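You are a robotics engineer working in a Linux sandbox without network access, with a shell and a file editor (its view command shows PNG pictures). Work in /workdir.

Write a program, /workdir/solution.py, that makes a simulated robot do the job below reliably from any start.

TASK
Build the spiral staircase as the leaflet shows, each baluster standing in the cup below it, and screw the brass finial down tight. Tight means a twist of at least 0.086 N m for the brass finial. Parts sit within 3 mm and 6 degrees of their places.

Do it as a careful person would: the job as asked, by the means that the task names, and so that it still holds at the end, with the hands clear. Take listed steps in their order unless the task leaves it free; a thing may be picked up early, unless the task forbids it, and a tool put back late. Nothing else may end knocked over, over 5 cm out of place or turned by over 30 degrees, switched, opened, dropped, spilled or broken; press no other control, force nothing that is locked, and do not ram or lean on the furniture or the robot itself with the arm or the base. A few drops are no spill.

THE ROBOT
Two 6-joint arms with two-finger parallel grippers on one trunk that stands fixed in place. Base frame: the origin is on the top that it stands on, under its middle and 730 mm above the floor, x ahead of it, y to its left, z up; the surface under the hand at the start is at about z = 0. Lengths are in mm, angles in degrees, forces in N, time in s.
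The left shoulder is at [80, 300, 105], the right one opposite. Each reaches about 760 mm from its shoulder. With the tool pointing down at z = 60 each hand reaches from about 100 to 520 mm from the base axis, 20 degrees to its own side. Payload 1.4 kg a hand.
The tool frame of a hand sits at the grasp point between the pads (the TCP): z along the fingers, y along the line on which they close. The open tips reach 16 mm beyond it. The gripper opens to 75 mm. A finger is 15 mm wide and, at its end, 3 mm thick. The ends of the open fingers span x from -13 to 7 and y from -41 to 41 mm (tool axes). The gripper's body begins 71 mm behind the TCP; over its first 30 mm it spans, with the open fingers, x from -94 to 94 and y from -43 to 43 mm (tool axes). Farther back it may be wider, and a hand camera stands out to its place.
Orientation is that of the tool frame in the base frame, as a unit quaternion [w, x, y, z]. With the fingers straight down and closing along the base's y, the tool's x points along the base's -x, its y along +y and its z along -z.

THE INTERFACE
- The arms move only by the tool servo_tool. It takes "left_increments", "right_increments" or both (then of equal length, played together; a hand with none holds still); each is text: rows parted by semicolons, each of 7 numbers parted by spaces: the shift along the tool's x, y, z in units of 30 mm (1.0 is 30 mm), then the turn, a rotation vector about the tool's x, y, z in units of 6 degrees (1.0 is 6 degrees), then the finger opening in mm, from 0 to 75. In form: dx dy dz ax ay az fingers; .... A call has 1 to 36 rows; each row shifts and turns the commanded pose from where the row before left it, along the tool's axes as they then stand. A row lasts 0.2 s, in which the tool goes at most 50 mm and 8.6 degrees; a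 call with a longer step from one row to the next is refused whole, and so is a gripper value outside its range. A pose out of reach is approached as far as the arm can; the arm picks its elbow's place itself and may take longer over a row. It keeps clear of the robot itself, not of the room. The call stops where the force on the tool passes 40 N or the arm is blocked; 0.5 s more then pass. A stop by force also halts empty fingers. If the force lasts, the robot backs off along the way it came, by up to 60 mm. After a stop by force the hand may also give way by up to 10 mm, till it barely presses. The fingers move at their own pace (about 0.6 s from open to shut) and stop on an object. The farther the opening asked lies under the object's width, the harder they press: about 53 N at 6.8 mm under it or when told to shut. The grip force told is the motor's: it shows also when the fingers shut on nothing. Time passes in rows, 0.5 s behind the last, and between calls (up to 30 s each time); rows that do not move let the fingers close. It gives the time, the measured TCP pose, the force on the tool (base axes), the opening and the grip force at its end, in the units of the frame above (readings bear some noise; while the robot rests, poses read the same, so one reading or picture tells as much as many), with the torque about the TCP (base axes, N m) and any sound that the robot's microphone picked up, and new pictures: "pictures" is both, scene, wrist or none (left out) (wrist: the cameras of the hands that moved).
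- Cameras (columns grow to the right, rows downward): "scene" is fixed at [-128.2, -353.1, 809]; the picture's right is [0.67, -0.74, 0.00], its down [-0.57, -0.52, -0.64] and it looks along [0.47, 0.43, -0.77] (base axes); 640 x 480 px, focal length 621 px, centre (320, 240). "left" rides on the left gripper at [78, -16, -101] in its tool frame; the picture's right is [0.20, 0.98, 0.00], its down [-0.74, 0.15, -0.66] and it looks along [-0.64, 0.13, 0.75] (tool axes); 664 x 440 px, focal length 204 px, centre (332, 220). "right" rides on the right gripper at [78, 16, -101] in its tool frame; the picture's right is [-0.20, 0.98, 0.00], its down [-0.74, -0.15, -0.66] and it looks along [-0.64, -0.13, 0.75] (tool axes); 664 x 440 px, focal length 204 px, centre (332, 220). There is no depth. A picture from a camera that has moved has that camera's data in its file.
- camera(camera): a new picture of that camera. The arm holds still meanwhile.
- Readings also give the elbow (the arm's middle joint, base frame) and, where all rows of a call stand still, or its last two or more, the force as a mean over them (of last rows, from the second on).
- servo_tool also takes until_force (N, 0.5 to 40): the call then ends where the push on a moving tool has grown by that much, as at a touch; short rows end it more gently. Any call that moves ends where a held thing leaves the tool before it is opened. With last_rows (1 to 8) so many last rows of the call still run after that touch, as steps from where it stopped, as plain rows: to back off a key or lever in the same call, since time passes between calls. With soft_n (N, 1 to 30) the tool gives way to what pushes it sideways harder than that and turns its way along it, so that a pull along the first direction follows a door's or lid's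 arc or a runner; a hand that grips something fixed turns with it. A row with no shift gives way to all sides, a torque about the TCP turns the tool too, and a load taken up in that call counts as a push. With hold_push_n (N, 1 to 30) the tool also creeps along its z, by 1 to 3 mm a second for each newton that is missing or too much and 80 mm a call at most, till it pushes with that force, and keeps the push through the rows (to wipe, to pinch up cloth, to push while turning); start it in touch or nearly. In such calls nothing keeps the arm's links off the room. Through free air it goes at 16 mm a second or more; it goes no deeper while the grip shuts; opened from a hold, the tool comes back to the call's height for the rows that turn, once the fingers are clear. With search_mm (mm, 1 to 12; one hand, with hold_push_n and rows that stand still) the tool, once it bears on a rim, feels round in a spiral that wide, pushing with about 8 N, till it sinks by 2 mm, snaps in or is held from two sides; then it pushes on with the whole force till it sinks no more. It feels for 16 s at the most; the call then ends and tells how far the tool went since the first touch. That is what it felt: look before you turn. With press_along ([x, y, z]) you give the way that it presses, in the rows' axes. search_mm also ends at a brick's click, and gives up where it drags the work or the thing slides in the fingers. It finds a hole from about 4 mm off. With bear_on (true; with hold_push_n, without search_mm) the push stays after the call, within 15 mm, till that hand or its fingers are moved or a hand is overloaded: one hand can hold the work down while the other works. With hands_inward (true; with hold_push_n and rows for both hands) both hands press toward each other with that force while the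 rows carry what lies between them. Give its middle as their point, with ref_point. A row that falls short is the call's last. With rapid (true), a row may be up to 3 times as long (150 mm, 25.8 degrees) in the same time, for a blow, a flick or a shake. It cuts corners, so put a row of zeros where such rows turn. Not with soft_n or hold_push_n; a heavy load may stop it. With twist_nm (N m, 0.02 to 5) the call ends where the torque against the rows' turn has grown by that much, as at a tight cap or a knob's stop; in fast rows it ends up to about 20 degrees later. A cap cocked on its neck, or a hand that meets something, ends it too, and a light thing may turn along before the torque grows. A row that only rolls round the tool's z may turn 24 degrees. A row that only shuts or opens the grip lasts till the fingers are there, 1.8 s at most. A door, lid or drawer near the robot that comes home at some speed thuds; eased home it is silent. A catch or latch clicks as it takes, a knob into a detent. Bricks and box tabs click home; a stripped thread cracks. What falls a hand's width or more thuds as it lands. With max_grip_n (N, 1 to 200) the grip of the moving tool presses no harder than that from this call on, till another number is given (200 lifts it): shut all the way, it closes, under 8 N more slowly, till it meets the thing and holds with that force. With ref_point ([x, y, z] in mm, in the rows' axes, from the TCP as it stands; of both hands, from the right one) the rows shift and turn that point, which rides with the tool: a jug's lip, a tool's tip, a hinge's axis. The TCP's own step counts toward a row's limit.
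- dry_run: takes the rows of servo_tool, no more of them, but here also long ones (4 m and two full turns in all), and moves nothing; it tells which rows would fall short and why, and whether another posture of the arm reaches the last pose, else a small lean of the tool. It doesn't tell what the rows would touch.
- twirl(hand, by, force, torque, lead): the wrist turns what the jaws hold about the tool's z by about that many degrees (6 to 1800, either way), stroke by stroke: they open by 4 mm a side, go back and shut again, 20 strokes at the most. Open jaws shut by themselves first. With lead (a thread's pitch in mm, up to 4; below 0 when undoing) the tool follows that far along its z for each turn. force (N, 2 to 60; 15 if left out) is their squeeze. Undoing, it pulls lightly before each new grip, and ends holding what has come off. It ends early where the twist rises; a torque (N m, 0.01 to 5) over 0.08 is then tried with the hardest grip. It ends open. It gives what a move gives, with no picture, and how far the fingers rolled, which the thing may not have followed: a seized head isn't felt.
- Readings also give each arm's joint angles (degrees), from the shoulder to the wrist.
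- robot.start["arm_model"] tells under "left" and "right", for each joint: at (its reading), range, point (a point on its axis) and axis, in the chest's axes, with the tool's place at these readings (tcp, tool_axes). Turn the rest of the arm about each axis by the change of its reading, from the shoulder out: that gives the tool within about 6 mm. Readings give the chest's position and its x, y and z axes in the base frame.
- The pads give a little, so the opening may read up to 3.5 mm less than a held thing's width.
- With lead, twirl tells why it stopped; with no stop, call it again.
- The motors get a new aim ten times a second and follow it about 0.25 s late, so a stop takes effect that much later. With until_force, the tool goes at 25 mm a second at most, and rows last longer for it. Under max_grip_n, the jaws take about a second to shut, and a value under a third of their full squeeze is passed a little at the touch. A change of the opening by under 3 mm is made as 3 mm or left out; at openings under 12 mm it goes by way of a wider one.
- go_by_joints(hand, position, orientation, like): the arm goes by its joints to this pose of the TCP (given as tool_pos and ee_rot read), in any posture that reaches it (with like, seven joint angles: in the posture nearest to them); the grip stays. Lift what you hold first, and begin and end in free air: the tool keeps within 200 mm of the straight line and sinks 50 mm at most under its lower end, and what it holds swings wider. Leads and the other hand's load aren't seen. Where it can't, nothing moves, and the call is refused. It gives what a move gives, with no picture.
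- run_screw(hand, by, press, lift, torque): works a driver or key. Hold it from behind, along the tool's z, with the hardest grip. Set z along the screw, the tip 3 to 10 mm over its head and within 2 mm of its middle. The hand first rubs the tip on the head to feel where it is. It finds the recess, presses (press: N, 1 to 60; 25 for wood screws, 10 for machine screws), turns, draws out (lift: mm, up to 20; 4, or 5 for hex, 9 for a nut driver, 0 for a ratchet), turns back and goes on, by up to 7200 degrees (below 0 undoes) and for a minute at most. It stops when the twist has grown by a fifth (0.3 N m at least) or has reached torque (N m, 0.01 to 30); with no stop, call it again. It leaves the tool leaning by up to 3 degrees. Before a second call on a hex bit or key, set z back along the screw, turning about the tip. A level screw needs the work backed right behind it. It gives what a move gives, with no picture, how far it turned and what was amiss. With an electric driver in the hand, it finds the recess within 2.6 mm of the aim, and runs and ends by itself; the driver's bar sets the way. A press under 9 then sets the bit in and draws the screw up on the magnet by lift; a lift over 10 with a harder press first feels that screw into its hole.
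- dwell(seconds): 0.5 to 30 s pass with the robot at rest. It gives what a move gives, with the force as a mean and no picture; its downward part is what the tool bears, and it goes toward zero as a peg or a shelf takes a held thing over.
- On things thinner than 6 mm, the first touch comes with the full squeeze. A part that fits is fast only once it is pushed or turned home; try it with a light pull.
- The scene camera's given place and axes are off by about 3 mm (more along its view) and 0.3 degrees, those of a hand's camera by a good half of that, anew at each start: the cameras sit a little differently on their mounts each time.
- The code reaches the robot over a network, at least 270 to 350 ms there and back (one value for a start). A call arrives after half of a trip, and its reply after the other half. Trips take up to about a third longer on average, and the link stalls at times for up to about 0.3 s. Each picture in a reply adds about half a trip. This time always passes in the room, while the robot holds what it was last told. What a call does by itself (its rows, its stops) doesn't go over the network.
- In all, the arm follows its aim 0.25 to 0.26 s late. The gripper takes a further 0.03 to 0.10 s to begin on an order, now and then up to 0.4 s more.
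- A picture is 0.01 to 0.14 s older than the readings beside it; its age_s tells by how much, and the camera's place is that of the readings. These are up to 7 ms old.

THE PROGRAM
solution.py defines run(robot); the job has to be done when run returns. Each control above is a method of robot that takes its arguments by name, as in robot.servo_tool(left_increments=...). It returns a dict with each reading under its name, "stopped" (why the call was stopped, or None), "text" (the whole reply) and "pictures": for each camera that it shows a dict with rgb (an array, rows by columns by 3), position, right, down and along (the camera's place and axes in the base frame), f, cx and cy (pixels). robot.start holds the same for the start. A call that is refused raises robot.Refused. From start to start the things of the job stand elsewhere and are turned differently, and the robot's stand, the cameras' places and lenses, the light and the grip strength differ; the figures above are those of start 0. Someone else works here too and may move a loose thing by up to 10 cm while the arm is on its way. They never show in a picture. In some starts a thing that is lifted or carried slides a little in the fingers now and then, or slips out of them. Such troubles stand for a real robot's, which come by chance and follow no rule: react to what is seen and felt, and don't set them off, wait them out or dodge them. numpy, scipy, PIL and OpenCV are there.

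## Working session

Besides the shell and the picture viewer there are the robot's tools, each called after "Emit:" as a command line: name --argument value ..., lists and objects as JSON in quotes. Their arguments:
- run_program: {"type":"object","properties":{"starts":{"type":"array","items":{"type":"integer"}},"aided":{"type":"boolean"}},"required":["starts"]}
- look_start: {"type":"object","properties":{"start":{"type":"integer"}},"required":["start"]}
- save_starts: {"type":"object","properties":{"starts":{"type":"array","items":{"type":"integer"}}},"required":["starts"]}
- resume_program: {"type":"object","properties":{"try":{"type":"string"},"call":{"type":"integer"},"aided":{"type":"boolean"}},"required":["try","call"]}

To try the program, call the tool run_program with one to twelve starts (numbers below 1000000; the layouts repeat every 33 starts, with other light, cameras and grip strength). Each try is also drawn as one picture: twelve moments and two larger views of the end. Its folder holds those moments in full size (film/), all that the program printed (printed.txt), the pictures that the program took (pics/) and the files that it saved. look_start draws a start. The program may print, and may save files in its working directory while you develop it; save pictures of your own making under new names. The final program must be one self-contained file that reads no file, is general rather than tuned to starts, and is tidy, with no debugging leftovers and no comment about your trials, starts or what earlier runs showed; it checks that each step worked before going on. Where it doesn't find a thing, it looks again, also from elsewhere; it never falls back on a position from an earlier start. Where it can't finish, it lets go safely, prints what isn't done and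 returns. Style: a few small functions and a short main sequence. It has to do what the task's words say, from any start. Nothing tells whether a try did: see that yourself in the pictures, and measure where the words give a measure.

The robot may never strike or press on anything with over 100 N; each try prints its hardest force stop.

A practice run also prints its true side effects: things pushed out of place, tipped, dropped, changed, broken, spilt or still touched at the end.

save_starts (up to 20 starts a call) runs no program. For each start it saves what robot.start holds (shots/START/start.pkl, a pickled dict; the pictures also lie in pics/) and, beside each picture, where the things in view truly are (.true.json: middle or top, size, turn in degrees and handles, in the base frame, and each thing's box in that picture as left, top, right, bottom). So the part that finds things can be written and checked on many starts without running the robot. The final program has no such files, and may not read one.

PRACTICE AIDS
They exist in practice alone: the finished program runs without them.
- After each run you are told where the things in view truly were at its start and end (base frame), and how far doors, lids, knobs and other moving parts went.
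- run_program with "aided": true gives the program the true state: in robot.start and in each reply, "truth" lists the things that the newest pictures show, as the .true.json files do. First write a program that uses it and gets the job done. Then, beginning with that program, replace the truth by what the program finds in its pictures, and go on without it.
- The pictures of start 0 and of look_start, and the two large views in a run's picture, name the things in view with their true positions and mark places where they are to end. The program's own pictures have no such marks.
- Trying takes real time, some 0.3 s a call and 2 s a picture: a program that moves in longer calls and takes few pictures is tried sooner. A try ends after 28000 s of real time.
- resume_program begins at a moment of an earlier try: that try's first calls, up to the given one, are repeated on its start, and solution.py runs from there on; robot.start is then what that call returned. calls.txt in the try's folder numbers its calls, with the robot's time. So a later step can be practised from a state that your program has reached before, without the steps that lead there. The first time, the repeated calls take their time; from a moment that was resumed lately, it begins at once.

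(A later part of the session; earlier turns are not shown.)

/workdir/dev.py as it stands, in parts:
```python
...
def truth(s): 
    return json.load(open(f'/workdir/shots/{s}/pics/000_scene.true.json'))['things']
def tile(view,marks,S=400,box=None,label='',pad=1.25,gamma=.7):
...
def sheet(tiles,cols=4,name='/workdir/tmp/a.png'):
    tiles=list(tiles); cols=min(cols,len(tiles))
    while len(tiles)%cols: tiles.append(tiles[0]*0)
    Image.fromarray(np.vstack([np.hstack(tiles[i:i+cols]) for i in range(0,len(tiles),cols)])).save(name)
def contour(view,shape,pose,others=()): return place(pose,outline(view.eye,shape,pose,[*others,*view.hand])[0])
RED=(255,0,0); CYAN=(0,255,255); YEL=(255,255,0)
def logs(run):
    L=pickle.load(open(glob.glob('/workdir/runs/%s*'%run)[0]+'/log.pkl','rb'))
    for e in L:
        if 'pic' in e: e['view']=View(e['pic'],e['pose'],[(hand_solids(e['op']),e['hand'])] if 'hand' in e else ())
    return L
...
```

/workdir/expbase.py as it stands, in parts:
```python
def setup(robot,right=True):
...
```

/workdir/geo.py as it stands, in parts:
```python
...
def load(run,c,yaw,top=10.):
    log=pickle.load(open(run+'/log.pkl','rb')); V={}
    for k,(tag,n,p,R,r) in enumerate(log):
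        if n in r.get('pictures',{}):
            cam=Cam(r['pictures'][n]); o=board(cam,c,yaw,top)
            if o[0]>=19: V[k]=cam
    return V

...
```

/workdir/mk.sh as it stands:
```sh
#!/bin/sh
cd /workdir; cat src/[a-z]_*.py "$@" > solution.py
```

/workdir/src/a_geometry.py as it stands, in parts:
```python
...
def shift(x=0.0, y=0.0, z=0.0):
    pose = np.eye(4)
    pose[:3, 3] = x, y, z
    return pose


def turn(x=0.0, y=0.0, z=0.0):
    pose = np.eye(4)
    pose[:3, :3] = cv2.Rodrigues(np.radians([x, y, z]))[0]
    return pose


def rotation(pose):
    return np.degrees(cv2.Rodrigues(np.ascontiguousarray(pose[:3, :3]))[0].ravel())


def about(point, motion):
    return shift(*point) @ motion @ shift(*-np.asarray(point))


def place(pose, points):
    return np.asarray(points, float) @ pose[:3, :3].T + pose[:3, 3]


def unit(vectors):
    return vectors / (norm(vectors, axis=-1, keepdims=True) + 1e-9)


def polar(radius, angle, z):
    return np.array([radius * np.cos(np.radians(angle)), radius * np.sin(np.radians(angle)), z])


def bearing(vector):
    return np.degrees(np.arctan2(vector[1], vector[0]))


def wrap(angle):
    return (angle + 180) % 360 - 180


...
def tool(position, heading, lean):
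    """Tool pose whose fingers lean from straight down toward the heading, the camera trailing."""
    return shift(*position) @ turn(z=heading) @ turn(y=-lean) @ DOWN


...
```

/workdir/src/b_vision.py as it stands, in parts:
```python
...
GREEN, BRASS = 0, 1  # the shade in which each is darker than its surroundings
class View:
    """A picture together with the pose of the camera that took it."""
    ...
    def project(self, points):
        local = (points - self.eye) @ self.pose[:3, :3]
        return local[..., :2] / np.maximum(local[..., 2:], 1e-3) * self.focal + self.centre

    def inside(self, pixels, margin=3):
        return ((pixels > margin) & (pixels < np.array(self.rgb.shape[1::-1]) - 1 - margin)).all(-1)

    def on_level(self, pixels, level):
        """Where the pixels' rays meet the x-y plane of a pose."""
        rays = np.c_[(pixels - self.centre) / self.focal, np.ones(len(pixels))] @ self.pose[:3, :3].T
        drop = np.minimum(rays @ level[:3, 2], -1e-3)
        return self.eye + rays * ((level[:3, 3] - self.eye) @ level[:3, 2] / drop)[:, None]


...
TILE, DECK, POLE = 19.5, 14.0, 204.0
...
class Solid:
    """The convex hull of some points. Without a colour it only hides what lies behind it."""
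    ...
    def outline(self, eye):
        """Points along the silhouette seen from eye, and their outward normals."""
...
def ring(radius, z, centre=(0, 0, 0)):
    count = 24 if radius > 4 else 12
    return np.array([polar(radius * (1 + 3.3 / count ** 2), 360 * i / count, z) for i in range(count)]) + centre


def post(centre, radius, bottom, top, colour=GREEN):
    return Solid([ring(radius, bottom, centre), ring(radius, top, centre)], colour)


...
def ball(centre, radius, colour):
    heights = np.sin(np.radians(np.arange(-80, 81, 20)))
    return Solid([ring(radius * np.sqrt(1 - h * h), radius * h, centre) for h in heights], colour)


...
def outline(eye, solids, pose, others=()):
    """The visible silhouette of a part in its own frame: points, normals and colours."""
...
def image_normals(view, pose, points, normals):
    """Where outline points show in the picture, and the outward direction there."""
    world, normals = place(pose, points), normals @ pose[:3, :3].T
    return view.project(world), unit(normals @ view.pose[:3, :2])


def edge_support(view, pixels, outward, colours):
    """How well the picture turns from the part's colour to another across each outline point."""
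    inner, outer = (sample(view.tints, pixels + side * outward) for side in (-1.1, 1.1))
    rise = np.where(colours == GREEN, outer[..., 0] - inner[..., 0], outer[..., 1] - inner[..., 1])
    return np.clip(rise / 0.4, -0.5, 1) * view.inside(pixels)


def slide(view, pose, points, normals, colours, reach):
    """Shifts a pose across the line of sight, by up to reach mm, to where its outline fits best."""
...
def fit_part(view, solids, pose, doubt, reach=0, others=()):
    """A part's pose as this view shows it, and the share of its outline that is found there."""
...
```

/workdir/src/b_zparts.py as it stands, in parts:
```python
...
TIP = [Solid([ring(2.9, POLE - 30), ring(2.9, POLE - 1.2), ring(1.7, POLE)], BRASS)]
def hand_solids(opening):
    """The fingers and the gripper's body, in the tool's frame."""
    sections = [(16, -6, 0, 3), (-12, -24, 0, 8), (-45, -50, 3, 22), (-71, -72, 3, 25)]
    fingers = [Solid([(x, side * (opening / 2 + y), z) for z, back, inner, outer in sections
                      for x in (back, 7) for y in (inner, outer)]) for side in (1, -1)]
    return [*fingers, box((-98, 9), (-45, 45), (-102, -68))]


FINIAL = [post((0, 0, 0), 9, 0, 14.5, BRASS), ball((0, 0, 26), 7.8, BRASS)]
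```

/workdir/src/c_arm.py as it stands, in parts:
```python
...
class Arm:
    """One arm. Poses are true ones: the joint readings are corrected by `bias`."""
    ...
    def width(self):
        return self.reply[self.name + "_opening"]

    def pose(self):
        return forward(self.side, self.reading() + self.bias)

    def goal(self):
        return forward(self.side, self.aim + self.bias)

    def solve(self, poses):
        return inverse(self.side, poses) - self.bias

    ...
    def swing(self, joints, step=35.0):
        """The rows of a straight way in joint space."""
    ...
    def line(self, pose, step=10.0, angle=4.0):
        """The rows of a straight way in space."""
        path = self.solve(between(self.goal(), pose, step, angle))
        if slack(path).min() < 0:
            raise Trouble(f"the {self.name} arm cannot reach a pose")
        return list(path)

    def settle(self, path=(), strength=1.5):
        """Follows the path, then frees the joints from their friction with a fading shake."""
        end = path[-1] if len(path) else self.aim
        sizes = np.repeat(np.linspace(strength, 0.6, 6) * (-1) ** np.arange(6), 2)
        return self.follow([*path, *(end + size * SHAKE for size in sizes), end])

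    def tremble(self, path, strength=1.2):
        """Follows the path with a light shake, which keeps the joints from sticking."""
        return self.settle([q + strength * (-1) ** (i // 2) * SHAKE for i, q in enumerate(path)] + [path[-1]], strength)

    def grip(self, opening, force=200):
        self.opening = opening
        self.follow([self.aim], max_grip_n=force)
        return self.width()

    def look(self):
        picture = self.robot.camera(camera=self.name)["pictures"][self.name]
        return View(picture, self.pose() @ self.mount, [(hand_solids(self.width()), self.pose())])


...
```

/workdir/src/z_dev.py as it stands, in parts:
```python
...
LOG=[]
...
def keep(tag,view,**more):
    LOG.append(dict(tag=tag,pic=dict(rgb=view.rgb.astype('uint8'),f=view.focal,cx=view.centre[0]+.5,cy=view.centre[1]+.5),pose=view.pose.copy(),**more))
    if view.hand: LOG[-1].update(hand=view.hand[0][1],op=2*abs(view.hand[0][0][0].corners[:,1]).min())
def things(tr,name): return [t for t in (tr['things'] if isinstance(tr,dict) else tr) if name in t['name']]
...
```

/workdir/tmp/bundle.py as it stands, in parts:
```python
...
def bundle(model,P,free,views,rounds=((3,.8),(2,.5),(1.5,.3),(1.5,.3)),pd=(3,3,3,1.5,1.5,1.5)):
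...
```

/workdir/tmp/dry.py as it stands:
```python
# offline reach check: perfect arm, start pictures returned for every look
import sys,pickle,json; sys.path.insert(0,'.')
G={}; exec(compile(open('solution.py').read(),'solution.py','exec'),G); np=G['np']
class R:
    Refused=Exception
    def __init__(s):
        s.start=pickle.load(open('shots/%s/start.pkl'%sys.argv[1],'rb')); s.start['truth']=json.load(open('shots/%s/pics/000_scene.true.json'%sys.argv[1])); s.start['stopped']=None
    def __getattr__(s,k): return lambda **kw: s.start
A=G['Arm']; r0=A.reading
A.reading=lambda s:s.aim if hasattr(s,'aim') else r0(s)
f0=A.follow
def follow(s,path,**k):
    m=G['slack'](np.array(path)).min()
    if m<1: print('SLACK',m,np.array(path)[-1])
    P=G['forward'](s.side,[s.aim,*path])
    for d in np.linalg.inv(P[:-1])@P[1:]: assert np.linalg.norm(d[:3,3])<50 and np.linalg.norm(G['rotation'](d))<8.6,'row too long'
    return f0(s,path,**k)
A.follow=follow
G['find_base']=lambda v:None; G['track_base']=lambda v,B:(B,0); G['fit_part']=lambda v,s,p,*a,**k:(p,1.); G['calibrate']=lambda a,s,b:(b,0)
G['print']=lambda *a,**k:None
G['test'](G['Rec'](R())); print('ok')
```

View /workdir/tmp/a.png

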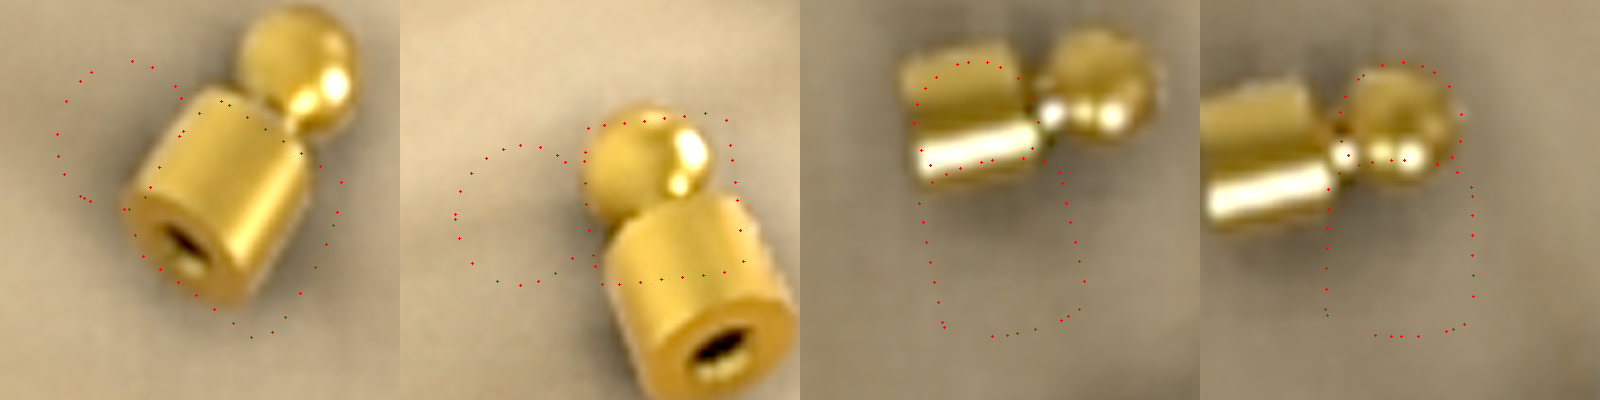

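```bash
cd /workdir; cat >> expbase.py <<'E'
def finial_search(v,c,shape=None,tilt=93):
    shape=shape or FINIAL; best=[]
    for yaw in range(0,360,15):
        T=shift(*c)@turn(z=yaw)@turn(y=tilt)@shift(z=-17); pts,nr,col=outline(v.eye,shape,T,v.hand)
        if len(pts)<10: continue
        T=slide(v,T,pts,nr,col,12); best.append((edge_support(v,*image_normals(v,T,pts,nr),col).mean(),yaw,T))
    best.sort(key=lambda b:-b[0]); return fit_part(v,shape,best[0][2],[3,3,3,2,2,8])
E
python3 - <<'E'
exec(open('dev.py').read()); exec(open('tmp/bundle.py').read()); exec(open('expbase.py').read())
L=logs('014')
E=[e for e in L if e['tag'] in ('fin','pick')]
def model(P): return [post((0,0,0),P['r'],0,P['h'],BRASS),ball((0,0,34-P['b']),P['b'],BRASS),post((0,0,0),P['n'],P['h'],22,BRASS)]
P=dict(r=9,h=16,b=7.5,n=4)
views=[]
for e in E:
    T,s=finial_search(e['view'],[221,364,9],model(P)); print(s,place(T,[0,0,17]),bearing(T[:3,2])); views.append([e['view'],T,[]])
P=bundle(model,P,['h','r','b','n'],views,pd=(3,3,3,2,2,2))
tl=[tile(v,[(contour(v,model(P),T),RED)]) for v,T,_ in views]
for s in range(33):
    st=pickle.load(open(f'shots/{s}/start.pkl','rb')); c=np.array([t for t in truth(s) if 'finial' in t['name']][0]['centre'])
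    v=View(st['pictures']['scene'])
    if v.inside(v.project(c[None]),10).all():
        T,sh=finial_search(v,c,model(P)); print(s,c,round(sh,2),'dir %.0f rel %.0f'%(bearing(T[:3,2]),wrap(bearing(T[:3,2])-bearing(c-[60,300,0]))))
        if sh>.5: tl.append(tile(v,[(contour(v,model(P),T),RED)],label=s))
sheet([cv2.resize(t,(220,220)) for t in tl],7)
E
```

```text
0.7073170731707317 [219.3  366.26   6.59] -14.085171408364252
0.625 [217.   363.35   6.75] -11.694110696653283
0.7906976744186046 [215.27 365.9    3.72] -11.28981653695915
0.6590909090909091 [216.21 366.22   2.61] -12.83015384651431
med 0.126 halo [-0.06  0.01 -0.02  0.06]
h=17.05(0.15) r=8.02(0.07) b=7.33(0.08) n=4.00(1.11)
0 [240. 227.  12.] 0.77 dir -104 rel -82
1 [236. 627.  11.] 0.31 dir 63 rel 1
2 [203. 581.   9.] 0.55 dir -120 rel 177
3 [151. 454.   9.] 0.81 dir 118 rel 58
4 [482. 155.   9.] 0.92 dir 31 rel 50
5 [133. 670.   9.] 0.9 dir -152 rel 129
6 [271. -34.  14.] 0.56 dir -51 rel 7
7 [322. 278.  14.] 0.84 dir 148 rel 153
8 [266. 313.  14.] 1.0 dir 73 rel 69
9 [161. -18.   9.] 0.56 dir -137 rel -64
10 [124.   1.   9.] 0.8 dir 60 rel 138
11 [309. 257.  14.] 0.64 dir -87 rel -78
12 [138. -29.   9.] 0.75 dir -141 rel -64
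13 [136. 111.   9.] 0.88 dir -2 rel 66
14 [188. -19.   9.] 0.78 dir 119 rel -173
15 [291. 225.  12.] 0.62 dir -107 rel -89
16 [195. 218.   9.] 0.66 dir 125 rel 157
17 [149. 190.   9.] 0.68 dir 109 rel 160
18 [295.  59.   9.] 0.78 dir -38 rel 7
19 [237.  27.  10.] 0.64 dir 115 rel 172
20 [165. 260.   9.] 0.93 dir 3 rel 24
21 [168. 189.   9.] 0.71 dir 119 rel 164
22 [167.  10.   9.] 0.83 dir 96 rel 166
23 [166. 167.   9.] 0.52 dir 104 rel 155
24 [141. 162.   9.] 0.59 dir -105 rel -45
25 [340.  76.  14.] 0.55 dir 174 rel -148
26 [221. 364.   9.] 0.9 dir -28 rel -50
27 [134. 216.   9.] 0.8 dir 85 rel 133
28 [282. 225.  12.] 0.71 dir 59 rel 78
29 [339. -57.  14.] 0.72 dir 154 rel -154
30 [184. 290.   9.] 0.4 dir 83 rel 87
31 [345. -77.  14.] 0.74 dir 1 rel 54
32 [360. 460.  14.] 0.75 dir -43 rel -71
```

View /workdir/tmp/a.png

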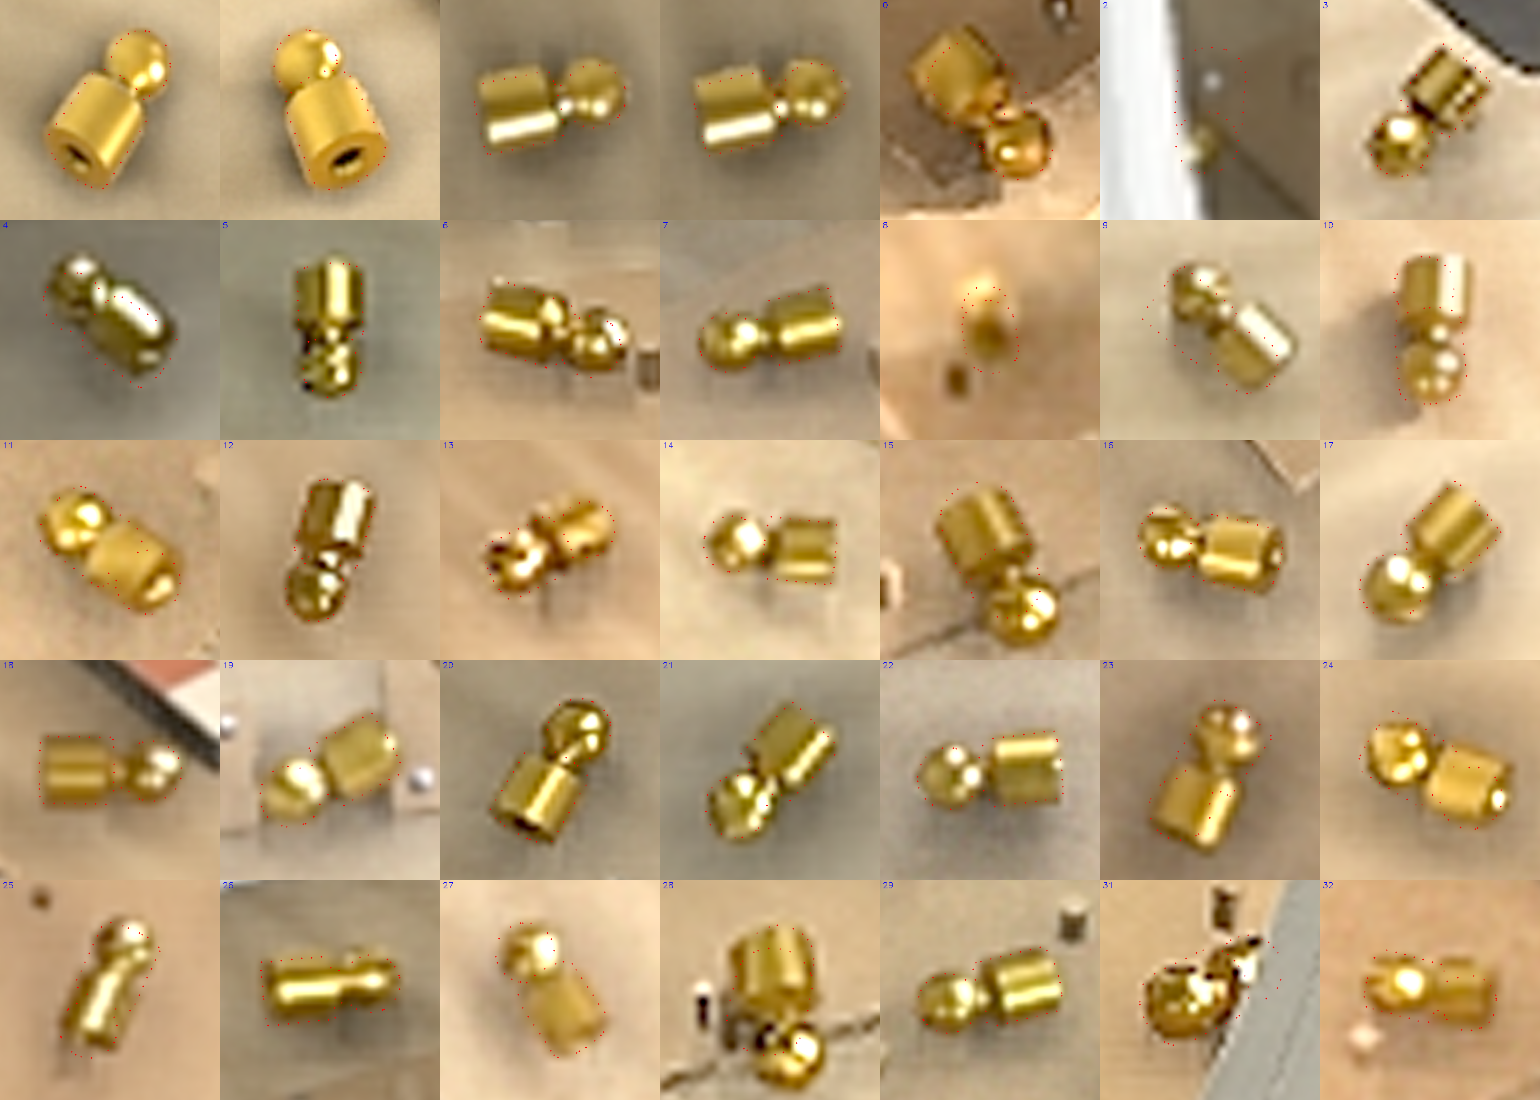

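```bash
cd /workdir; sed -i 's/^FINIAL = .*/FINIAL = [post((0, 0, 0), 8.1, 0, 17, BRASS), ball((0, 0, 26.6), 7.4, BRASS)]/' src/b_zparts.py
cat > exp8.py <<'E'
def state(robot,L,R,**k):
    LOG.append(dict(tag='state',arms=[(a.bias,a.mount,a.aim,a.opening) for a in (L,R)],n=robot.n,**k)); print('calls',robot.n)
def test(robot):
    L,R,base=setup(robot)
    c=np.array(things(robot.start['truth'],'finial')[0]['centre'])
    G=tool([0,0,10],0,75)@shift(z=-6)
    L.opening=45
    L.settle(L.swing(L.solve(tool(c+[0,0,80],-10,5)))); v=L.look(); part,sh=finial_search(v,c); keep('fin',v,T=part)
    if sh==1: part=shift(*c)@turn(z=-12)@turn(y=93)@shift(z=-17)
    def level(v,T): return shift(*v.on_level(v.project(place(T,[[0,0,17]])),shift(z=8.5))[0])@turn(z=bearing(T[:3,2]))@turn(y=93)@shift(z=-17)
    part=level(v,part); print(place(part,[0,0,17]),bearing(part[:3,2]),sh)
    for h in (25,):
        L.settle(L.swing(L.solve(shift(z=h)@part@G))); v=L.look(); T,sh=fit_part(v,FINIAL,part,[3,3,3,1,1,2],12); keep('pick',v,T=T); print(place(T,[0,0,17]),sh); part=level(v,T)
    L.settle(L.line(shift(z=3)@part@G,3)); held=inv(L.pose())@part; keep('down',L.look(),T=part)
    print('err',(L.pose()-L.goal())[:3,3],'width',L.grip(0,30))
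    L.follow(L.line(shift(z=50)@L.goal())); L.settle(L.swing(L.solve(tool([230,300,220],0,60))))
    v=L.look(); T,sh=fit_part(v,FINIAL,L.pose()@held,[3,3,3,1,1,1],8); keep('held',v,T=T); held=inv(L.pose())@T
    print('in hand',(G@held)[:3,3],rotation(G@held),sh,L.width())
    out=bearing(base[:3,3]-[60,300,0]); P=place(base,[0,0,POLE])
    top=lambda h,a=0: shift(*P)@shift(z=h)@turn(z=out+a)
    L.follow(L.swing(L.solve(shift(z=50)@top(10)@G))); L.settle(L.line(top(10)@G))
    for p,h,l in (((-28,-235,17),15,45),((-28,-160,17),40,50),((10,-110,10),50,60)):
        R.settle(R.swing(R.solve(tool(P+p,h,l)))); keep('r',R.look(),T=L.pose()@held,B=base,other=L.pose())
    keep('l',L.look(),T=L.pose()@held,B=base)
    state(robot,L,R,base=base,held=held)
E
./mk.sh expbase.py exp8.py; python3 tmp/dry.py 26
```

```text
ok
```

Emit:
run_program --starts '[26]' --aided true

```text
start 26: the program ran to its end; ended at 99 s after 43 calls; force stops 0; side effects: none; picture: runs/015_start26/film.png
truly, at the start (base frame, mm): tiled stair base middle [304.0, 113.0, 109.0], turned -167.0 degrees; stair tread middle [220.0, -32.0, 42.0], turned -90.0 degrees; stair tread middle [153.0, -132.0, 36.0], turned 105.0 degrees; stair tread middle [102.0, 5.0, 35.0], turned 130.0 degrees; stair tread middle [303.0, -116.0, 42.0], turned -99.0 degrees; stair tread middle [404.0, -32.0, 42.0], turned -90.0 degrees; stair tread middle [424.0, -140.0, 41.0], turned 13.0 degrees; stair tread middle [399.0, 297.0, 35.0], turned -104.0 degrees; stair landing middle [66.0, 143.0, 33.0], turned 88.0 degrees; pole sleeve middle [192.0, 120.0, 33.0], turned -90.0 degrees; newel post middle [192.0, 70.0, 39.0], turned -90.0 degrees; brass finial middle [221.0, 364.0, 9.0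], turned 67.0 degrees; glazed side panel middle [383.0, -294.0, 45.0], turned -90.0 degrees; glazed side panel middle [421.0, -294.0, 45.0], turned -90.0 degrees; glazed roof panel middle [302.0, -282.0, 9.0], turned -90.0 degrees; staircase leaflet middle [570.0, 193.0, 133.0], turned -91.0 degrees
truly, at the end (base frame, mm): tiled stair base middle [304.0, 113.0, 109.0], turned -167.0 degrees; stair tread middle [220.0, -32.0, 42.0], turned -90.0 degrees; stair tread middle [153.0, -132.0, 36.0], turned 105.0 degrees; stair tread middle [102.0, 5.0, 35.0], turned 130.0 degrees; stair tread middle [303.0, -116.0, 42.0], turned -99.0 degrees; stair tread middle [404.0, -32.0, 42.0], turned -90.0 degrees; stair tread middle [424.0, -140.0, 41.0], turned 13.0 degrees; stair tread middle [399.0, 297.0, 35.0], turned -104.0 degrees; stair landing middle [66.0, 143.0, 33.0], turned 88.0 degrees; pole sleeve middle [192.0, 120.0, 33.0], turned -90.0 degrees; newel post middle [192.0, 70.0, 39.0], turned -90.0 degrees; brass finial middle [176.0, 361.0, 9.0], turned 77.0 degrees; staircase leaflet middle [570.0, 193.0, 133.0], turned -91.0 degrees; glazed side panel middle [383.0, -294.0, 45.0], turned -90.0 degrees; glazed roof panel middle [302.0, -282.0, 9.0], turned -90.0 degrees; glazed side panel middle [421.0, -294.0, 45.0], turned -90.0 degrees
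base [300.85 109.99] -167.65357184096152 true [304. 113.] err [0.11 0.18 0.18 0.32 0.18 0.37 0.14 0.38] 
bias [ 1.08 -0.11  0.19  1.14  2.    1.12] [ 0.27  0.04  0.79  2.26  0.94 -1.06]
[216.23 364.72   8.5 ] -11.528328101596749 0.8780487804878049
[215.99 363.94   2.65] 0.8292682926829268
err [ 0.21 -0.01  1.67] width 16.9
  !! 33 servo_tool stopped in row 5 (left hand): the held thing left the tool; the commanded pose is now the measured one []
in hand [ 4.65 -0.03  0.01] [ 0.21  0.13 -0.23] 0.0 0.0
calls 43
real s 64
```

```bash
cd /workdir; python3 - <<'E'
exec(open('dev.py').read())
L=logs('015')
V=[e for e in L if e['tag'] in ('pick','down','held')]
for e in V: print(e['tag'],e['hand'][:3,3])
sheet([tile(e['view'],[(contour(e['view'],FINIAL,e['T']),RED),(place(e['hand'],[[x,y*e['op']/2,15] for x in(-6,7) for y in(-1,1)]),CYAN)],500,pad=3.5) for e in V],3)
E
```

```text
pick [211.44 365.66  39.91]
down [209.34 364.76  19.24]
held [234.36 346.26 117.12]
```

View /workdir/tmp/a.png

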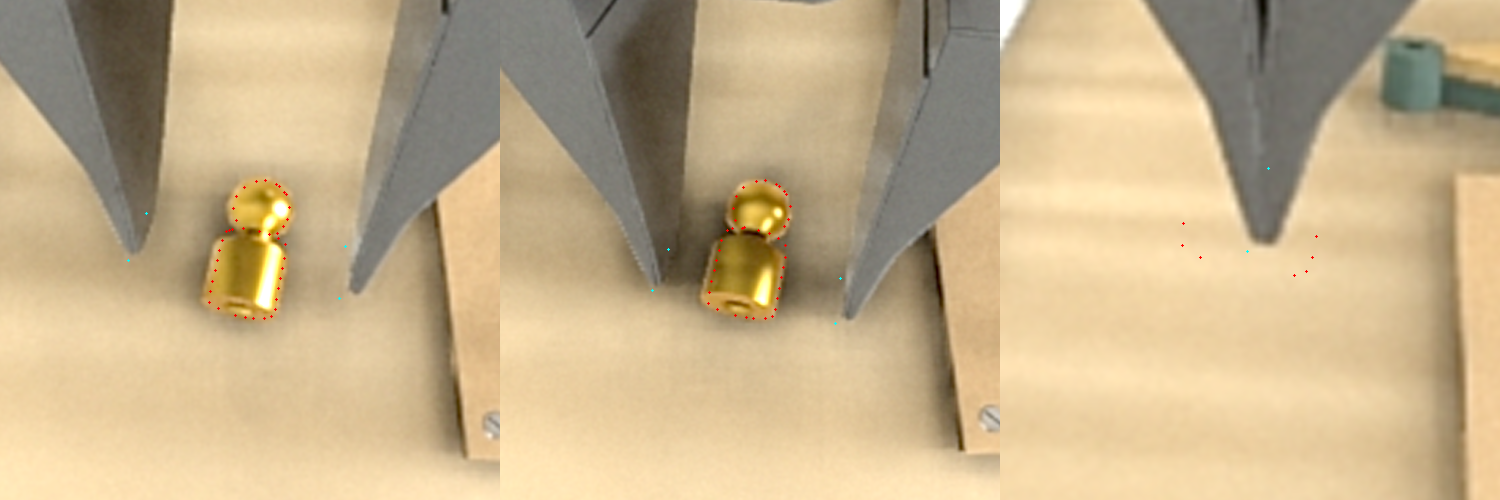

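```bash
cd /workdir; sed -i 's/L.settle(L.line(shift(z=3)@part@G,3)); held/L.settle(L.line(shift(z=-4)@part@G,3)); held/; s/L.grip(0,30)/L.grip(0,40)/' exp8.py; ./mk.sh expbase.py exp8.py; python3 tmp/dry.py 26
```

```text
ok
```

Emit:
run_program --starts '[26]' --aided true

```text
start 26: the program ran to its end; ended at 101 s after 43 calls; force stops 0; side effects: stair finial is still touched; picture: runs/016_start26/film.png
truly, at the start (base frame, mm): tiled stair base middle [304.0, 113.0, 109.0], turned -167.0 degrees; stair tread middle [220.0, -32.0, 42.0], turned -90.0 degrees; stair tread middle [153.0, -132.0, 36.0], turned 105.0 degrees; stair tread middle [102.0, 5.0, 35.0], turned 130.0 degrees; stair tread middle [303.0, -116.0, 42.0], turned -99.0 degrees; stair tread middle [404.0, -32.0, 42.0], turned -90.0 degrees; stair tread middle [424.0, -140.0, 41.0], turned 13.0 degrees; stair tread middle [399.0, 297.0, 35.0], turned -104.0 degrees; stair landing middle [66.0, 143.0, 33.0], turned 88.0 degrees; pole sleeve middle [192.0, 120.0, 33.0], turned -90.0 degrees; newel post middle [192.0, 70.0, 39.0], turned -90.0 degrees; brass finial middle [221.0, 364.0, 9.0], turned 67.0 degrees; glazed side panel middle [383.0, -294.0, 45.0], turned -90.0 degrees; glazed side panel middle [421.0, -294.0, 45.0], turned -90.0 degrees; glazed roof panel middle [302.0, -282.0, 9.0], turned -90.0 degrees; staircase leaflet middle [570.0, 193.0, 133.0], turned -91.0 degrees
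truly, at the end (base frame, mm): tiled stair base middle [304.0, 113.0, 109.0], turned -167.0 degrees; stair tread middle [220.0, -32.0, 42.0], turned -90.0 degrees; stair tread middle [153.0, -132.0, 36.0], turned 105.0 degrees; stair tread middle [102.0, 5.0, 35.0], turned 130.0 degrees; stair tread middle [303.0, -116.0, 42.0], turned -99.0 degrees; stair tread middle [404.0, -32.0, 42.0], turned -90.0 degrees; stair tread middle [424.0, -140.0, 41.0], turned 13.0 degrees; stair tread middle [399.0, 297.0, 35.0], turned -104.0 degrees; stair landing middle [66.0, 143.0, 33.0], turned 88.0 degrees; pole sleeve middle [192.0, 120.0, 33.0], turned -90.0 degrees; newel post middle [192.0, 70.0, 39.0], turned -90.0 degrees; brass finial middle [306.0, 109.0, 237.0], turned 126.0 degrees; staircase leaflet middle [570.0, 193.0, 133.0], turned -91.0 degrees; glazed side panel middle [383.0, -294.0, 45.0], turned -90.0 degrees; glazed roof panel middle [302.0, -282.0, 9.0], turned -90.0 degrees; glazed side panel middle [421.0, -294.0, 45.0], turned -90.0 degrees
base [300.97 109.76] -167.5935211237121 true [304. 113.] err [0.11 0.26 0.24 0.32 0.22 0.4  0.31 0.29] 
bias [ 1.13 -0.03  0.06  1.18  2.    1.22] [ 0.31  0.04  0.75  2.31  0.96 -1.07]
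[217.05 364.52   8.5 ] -11.984784978426436 0.9
[216.11 363.69   3.85] 0.85
err [1.71 0.91 8.18] width 16.6
in hand [ 9.83 -0.63 -0.23] [-0.33 -2.88 -0.4 ] 0.6818181818181818 16.6
calls 43
real s 78
```

```bash
cd /workdir; python3 - <<'E'
exec(open('dev.py').read())
L=logs('016')
V=[e for e in L if e['tag'] in ('down','held','r','l')]
for e in V: print(e['tag'],e['hand'][:3,3])
sheet([tile(e['view'],[(contour(e['view'],FINIAL,e['T']),RED)]+([(contour(e['view'],TIP,e['B']),CYAN)] if 'B' in e else []),500,pad=3) for e in V],3)
E
```

```text
down [211.36 365.58  18.75]
held [228.26 300.79 217.29]
r [ 272.98 -125.66  233.41]
r [272.98 -50.42 233.71]
r [310.61  -0.08 226.03]
l [295.66 114.25 235.73]
```

View /workdir/tmp/a.png

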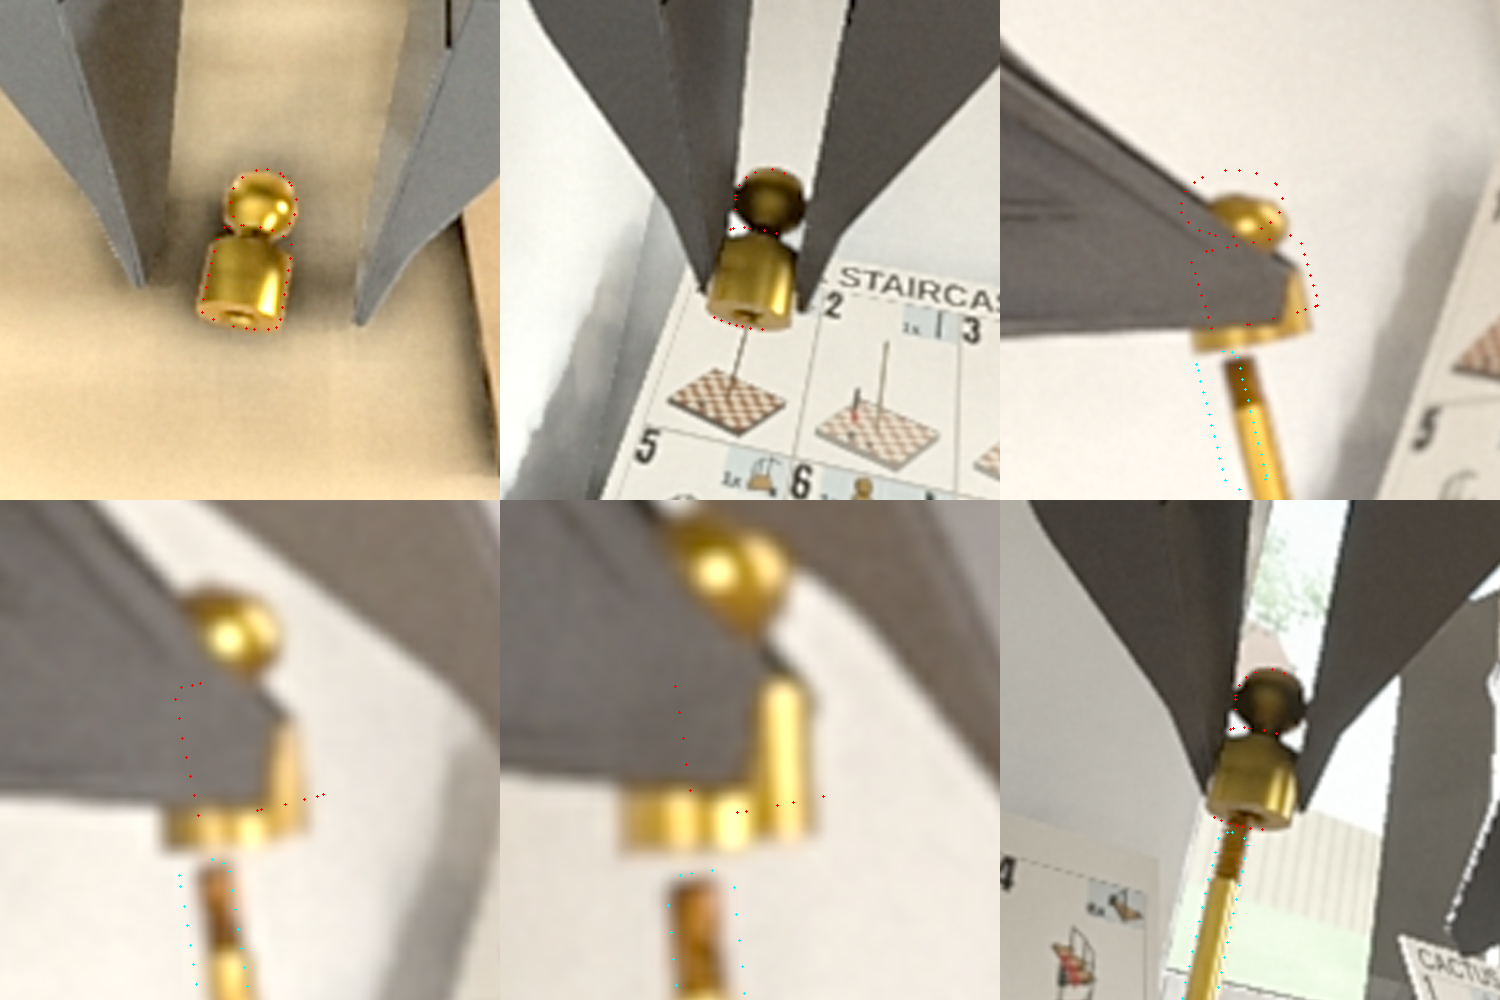

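```bash
cd /workdir; cat >> expbase.py <<'E'
ROD=[Solid([ring(2.9,-POLE),ring(2.9,-12)],BRASS),Solid([ring(2.7,-13),ring(2.7,-.8),ring(2,0)],BRASS)]
RTIP=[Solid([ring(2.9,-35),ring(2.9,-12)],BRASS),ROD[1]]
def sight(v,shape,pose,hand,op,base,tag):
    whole=shape+[Solid(place(inv(pose)@hand,s.corners)) for s in hand_solids(op)]
    own=v.hand
    if norm(v.hand[0][1][:3,3]-hand[:3,3])<1: v.hand=()
    T,s2=fit_part(v,whole,pose,[4,4,4,1,1,1],12); o=[(whole,T)]
    P,s0=fit_part(v,RTIP,base@shift(z=POLE),[4,4,4,.01,.01,.01],10,o)
    P,s1=fit_part(v,ROD,P,[3,3,2,.4,.4,.01],0,o); v.hand=own; keep(tag,v,P=P,T=T,T0=pose,B=base,other=hand)
    u=unit(P[:3,3]-v.eye); n=unit(np.cross(u,[0,0,1])); up=np.cross(n,u)
    d=unit(T[:3,3]-v.eye)*norm(P[:3,3]-v.eye)+v.eye-P[:3,3]
    print('  ',tag,'share %.2f %.2f %.2f'%(s0,s1,s2),'lat %.2f up %.2f tilt %.1f poletilt %.1f'%(d@n,d@up,T[:3,2]@n*57.3,P[:3,2]@n*57.3),'pole',P[:3,3]-place(base,[0,0,POLE]),'part',T[:3,3]-pose[:3,3])
    return dict(n=n,up=up,d=d,tilt=(T[:3,2]-P[:3,2])@n,T=T,P=P,whole=whole)
def fuse2(l,r):
    d=np.linalg.solve([l['n'],r['n'],r['up']],[l['d']@l['n'],r['d']@r['n'],r['d']@r['up']])
    a=np.linalg.solve([l['n'][:2],r['n'][:2]],[l['tilt'],r['tilt']]); return d,np.degrees([-a[1],a[0],0])
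E
python3 - <<'E'
exec(open('dev.py').read()); exec(open('expbase.py').read()); keep=lambda *a,**k:0
L=logs('016'); S=[]; tl=[]
for e in [e for e in L if e['tag'] in ('r','l')]:
    v=e['view']; s=sight(v,FINIAL,e['T'],e.get('other',e['hand']),16.6,e['B'],e['tag']); S.append(s)
    if e['tag']=='l': v.hand=()
    tl.append(tile(v,[(contour(v,s['whole'],s['T']),RED),(contour(v,ROD,s['P'],[(s['whole'],s['T'])]),CYAN)],400,pad=2.5))
for r in S[:3]: print(fuse2(S[3],r))
sheet(tl); st=L[-1]; print(st)
E
```

```text
   r share 0.90 1.00 0.69 lat 4.01 up 11.57 tilt 1.1 poletilt 0.1 pole [  3.23  -0.31 -11.2 ] part [ 1.86  5.74 -5.63]
   r share 0.91 0.87 0.00 lat 7.18 up 7.34 tilt -2.0 poletilt 0.4 pole [ 2.55  1.63 -1.88] part [0. 0. 0.]
   r share 0.94 0.93 0.00 lat 8.96 up 6.97 tilt -1.9 poletilt 0.5 pole [-0.25  1.21 -1.03] part [0. 0. 0.]
   l share 1.00 0.65 0.66 lat 1.52 up 4.79 tilt -0.1 poletilt -0.6 pole [ 3.59 -2.09 -0.2 ] part [ 1.26 -0.8   0.51]
(array([ 2.64, -3.33, 11.9 ]), array([0.89, 0.65, 0.  ]))
(array([ 5.39, -4.96,  7.5 ]), array([-0.84, -2.27,  0.  ]))
(array([ 7.16, -6.01,  6.88]), array([-0.84, -2.27,  0.  ]))
{'tag': 'state', 'arms': [(array([ 1.13, -0.03,  0.06,  1.18,  2.  ,  1.22]), array([[   0.2 ,   -0.74,   -0.64,   77.26],
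       [   0.98,    0.15,    0.13,  -16.71],
       [   0.  ,   -0.66,    0.75, -100.62],
       [   0.  ,    0.  ,    0.  ,    1.  ]]), array([ 37.16, -44.85, 136.64,  12.  ,  88.  ,  -1.22]), 0), (array([ 0.31,  0.04,  0.75,  2.31,  0.96, -1.07]), array([[  -0.2 ,   -0.74,   -0.64,   77.92],
       [   0.98,   -0.15,   -0.13,   17.61],
       [   0.  ,   -0.66,    0.75, -101.38],
       [   0.  ,    0.  ,    0.  ,    1.  ]]), array([ 49.78, -14.53, 111.67,  19.77,  89.12,   1.12]), 75.0)], 'n': 43, 'base': array([[ -0.98,   0.21,   0.  , 300.97],
       [ -0.21,  -0.98,   0.  , 109.76],
       [  0.  ,   0.  ,   1.  ,  14.  ],
       [  0.  ,   0.  ,   0.  ,   1.  ]]), 'held': array([[-0.31,  0.  , -0.95,  7.33],
       [-0.01,  1.  ,  0.01, -0.63],
       [ 0.95,  0.01, -0.31, 18.14],
       [ 0.  ,  0.  ,  0.  ,  1.  ]])}
```

View /workdir/tmp/a.png

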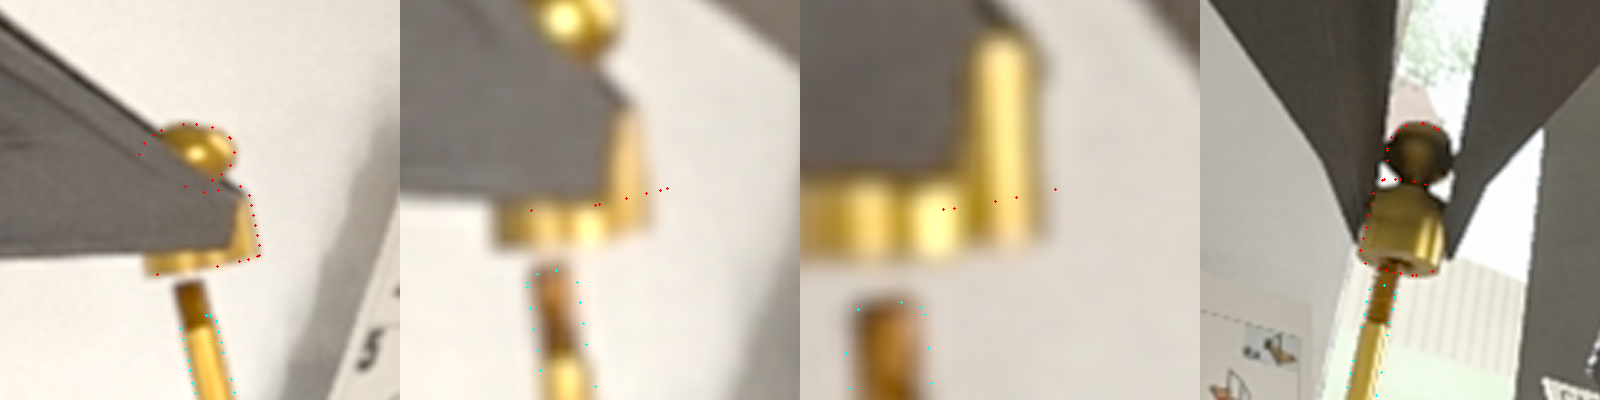

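```bash
cd /workdir
python3 - <<'E'
s=open('expbase.py').read(); s=s[:s.index('ROD=[')]
s+='''ROD=[post((0,0,0),2.7,-110,0,BRASS)]
def sight(v,shape,pose,hand,op,base,tag,rod=ROD):
    whole=shape+[Solid(place(inv(pose)@hand,s.corners)) for s in hand_solids(op)]
    own=v.hand
    if norm(v.hand[0][1][:3,3]-hand[:3,3])<1: v.hand=()
    T,s2=fit_part(v,whole,pose,[4,4,4,1,1,1],12); o=[(whole,T)]
    P,s1=fit_part(v,rod,base@shift(z=POLE),[4,4,1,.4,.4,.01],10,o); v.hand=own; keep(tag,v,P=P,T=T,T0=pose,B=base,other=hand)
    n=unit(np.cross(P[:3,3]-v.eye,P[:3,2])); d=(T[:3,3]-v.eye)@n*norm(P[:3,3]-v.eye)/norm(T[:3,3]-v.eye)
    print('  ',tag,'share %.2f %.2f'%(s1,s2),'lat %.2f tilt %.1f'%(d,T[:3,2]@n*57.3),'pole',P[:3,3]-place(base,[0,0,POLE]),'part',T[:3,3]-pose[:3,3])
    return dict(n=n,d=d,tilt=T[:3,2]@n,T=T,P=P,whole=whole)
def fuse2(l,r):
    d,a=np.linalg.solve([l['n'][:2],r['n'][:2]],[[l['d'],l['tilt']],[r['d'],r['tilt']]]).T
    return np.r_[d,0],np.degrees([-a[1],a[0],0])
def observer(R,P,direction,dist,aside=40,lean=50):
    H=tool([0,0,0],direction-aside,lean); return shift(*(P-polar(dist,direction,-15)-(H@R.mount)[:3,3]))@H
def restore(robot,st):
    A=[]
    for name,(b,m,aim,op) in zip(('left','right'),st):
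        a=Arm.__new__(Arm); a.robot,a.name,a.side,a.reply=robot,name,1 if name=='left' else -1,robot.start
        a.bias,a.mount,a.aim,a.opening=np.array(b),np.array(m),np.array(aim),op; A.append(a)
    return A
def state(robot,L,R,**k):
    LOG.append(dict(tag='state',arms=[(a.bias,a.mount,a.aim,a.opening) for a in (L,R)],n=robot.n,**k)); print('calls',robot.n)
'''
open('expbase.py','w').write(s)
E
cat > tmp/st.py <<'E'
# prints the saved state of a run as source
import pickle,glob,sys,numpy as np
e=[e for e in pickle.load(open(glob.glob('/workdir/runs/%s*'%sys.argv[1])[0]+'/log.pkl','rb')) if e['tag']=='state'][int(sys.argv[2]) if len(sys.argv)>2 else -1]
np.set_printoptions(precision=8,suppress=True,linewidth=9999,threshold=99999); print('array=np.array\nST='+repr(e).replace('\n',' '))
E
cat > exp9.py <<'E'
def test(robot):
    L,R=restore(robot,ST['arms']); base,held=ST['base'],ST['held']; P=place(base,[0,0,POLE])
    L.settle(L.line(shift(z=3)@L.goal()))
    R.settle(R.swing(R.solve(observer(R,P,90,190))))
    both=lambda tag:fuse2(*[sight(a.look(),FINIAL,L.pose()@held,L.pose(),L.width(),base,tag+a.name[0]) for a in (L,R)])
    for i in range(4):
        d,tilt=both('top'); print('d',d,'tilt',tilt,'lag',(L.pose()-L.goal())[:3,3])
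        if norm(d)<.6: break
        now=L.pose(); L.settle([L.solve(shift(*-d)@about((now@held)[:3,3],turn(*-tilt))@now)])
    def tell(tag):
        v=R.look(); keep(tag,v,T=L.pose()@held)
        print(tag,'z %.1f'%(L.pose()@held)[2,3],'lag',(L.pose()-L.goal())[:3,3],'w',L.width(),[(t['centre'],t['yaw'],t['tilt']) for n in ('finial','base') for t in things(robot.truth,n)],[(k,x) for k,x in L.reply.items() if 'sound' in k or 'heard' in k])
    tell('hover')
    for i in range(3): L.tremble(L.line(shift(z=-4)@L.goal(),1.)); tell('down')
    axis=(L.pose()@held)[:3,3]
    def orbit(a,dz=0,step=6):
        g=L.goal(); return list(L.solve([shift(z=dz*t)@about(axis,turn(z=a*t))@g for t in np.linspace(0,1,int(abs(a)/step)+2)[1:]]))
    L.tremble(orbit(-40)); tell('turned')
    state(robot,L,R,base=base,held=held,axis=axis)
E
python3 tmp/st.py 016 > tmp/state.py; ./mk.sh expbase.py tmp/state.py exp9.py; python3 tmp/dry.py 26
```

```text
ok
```

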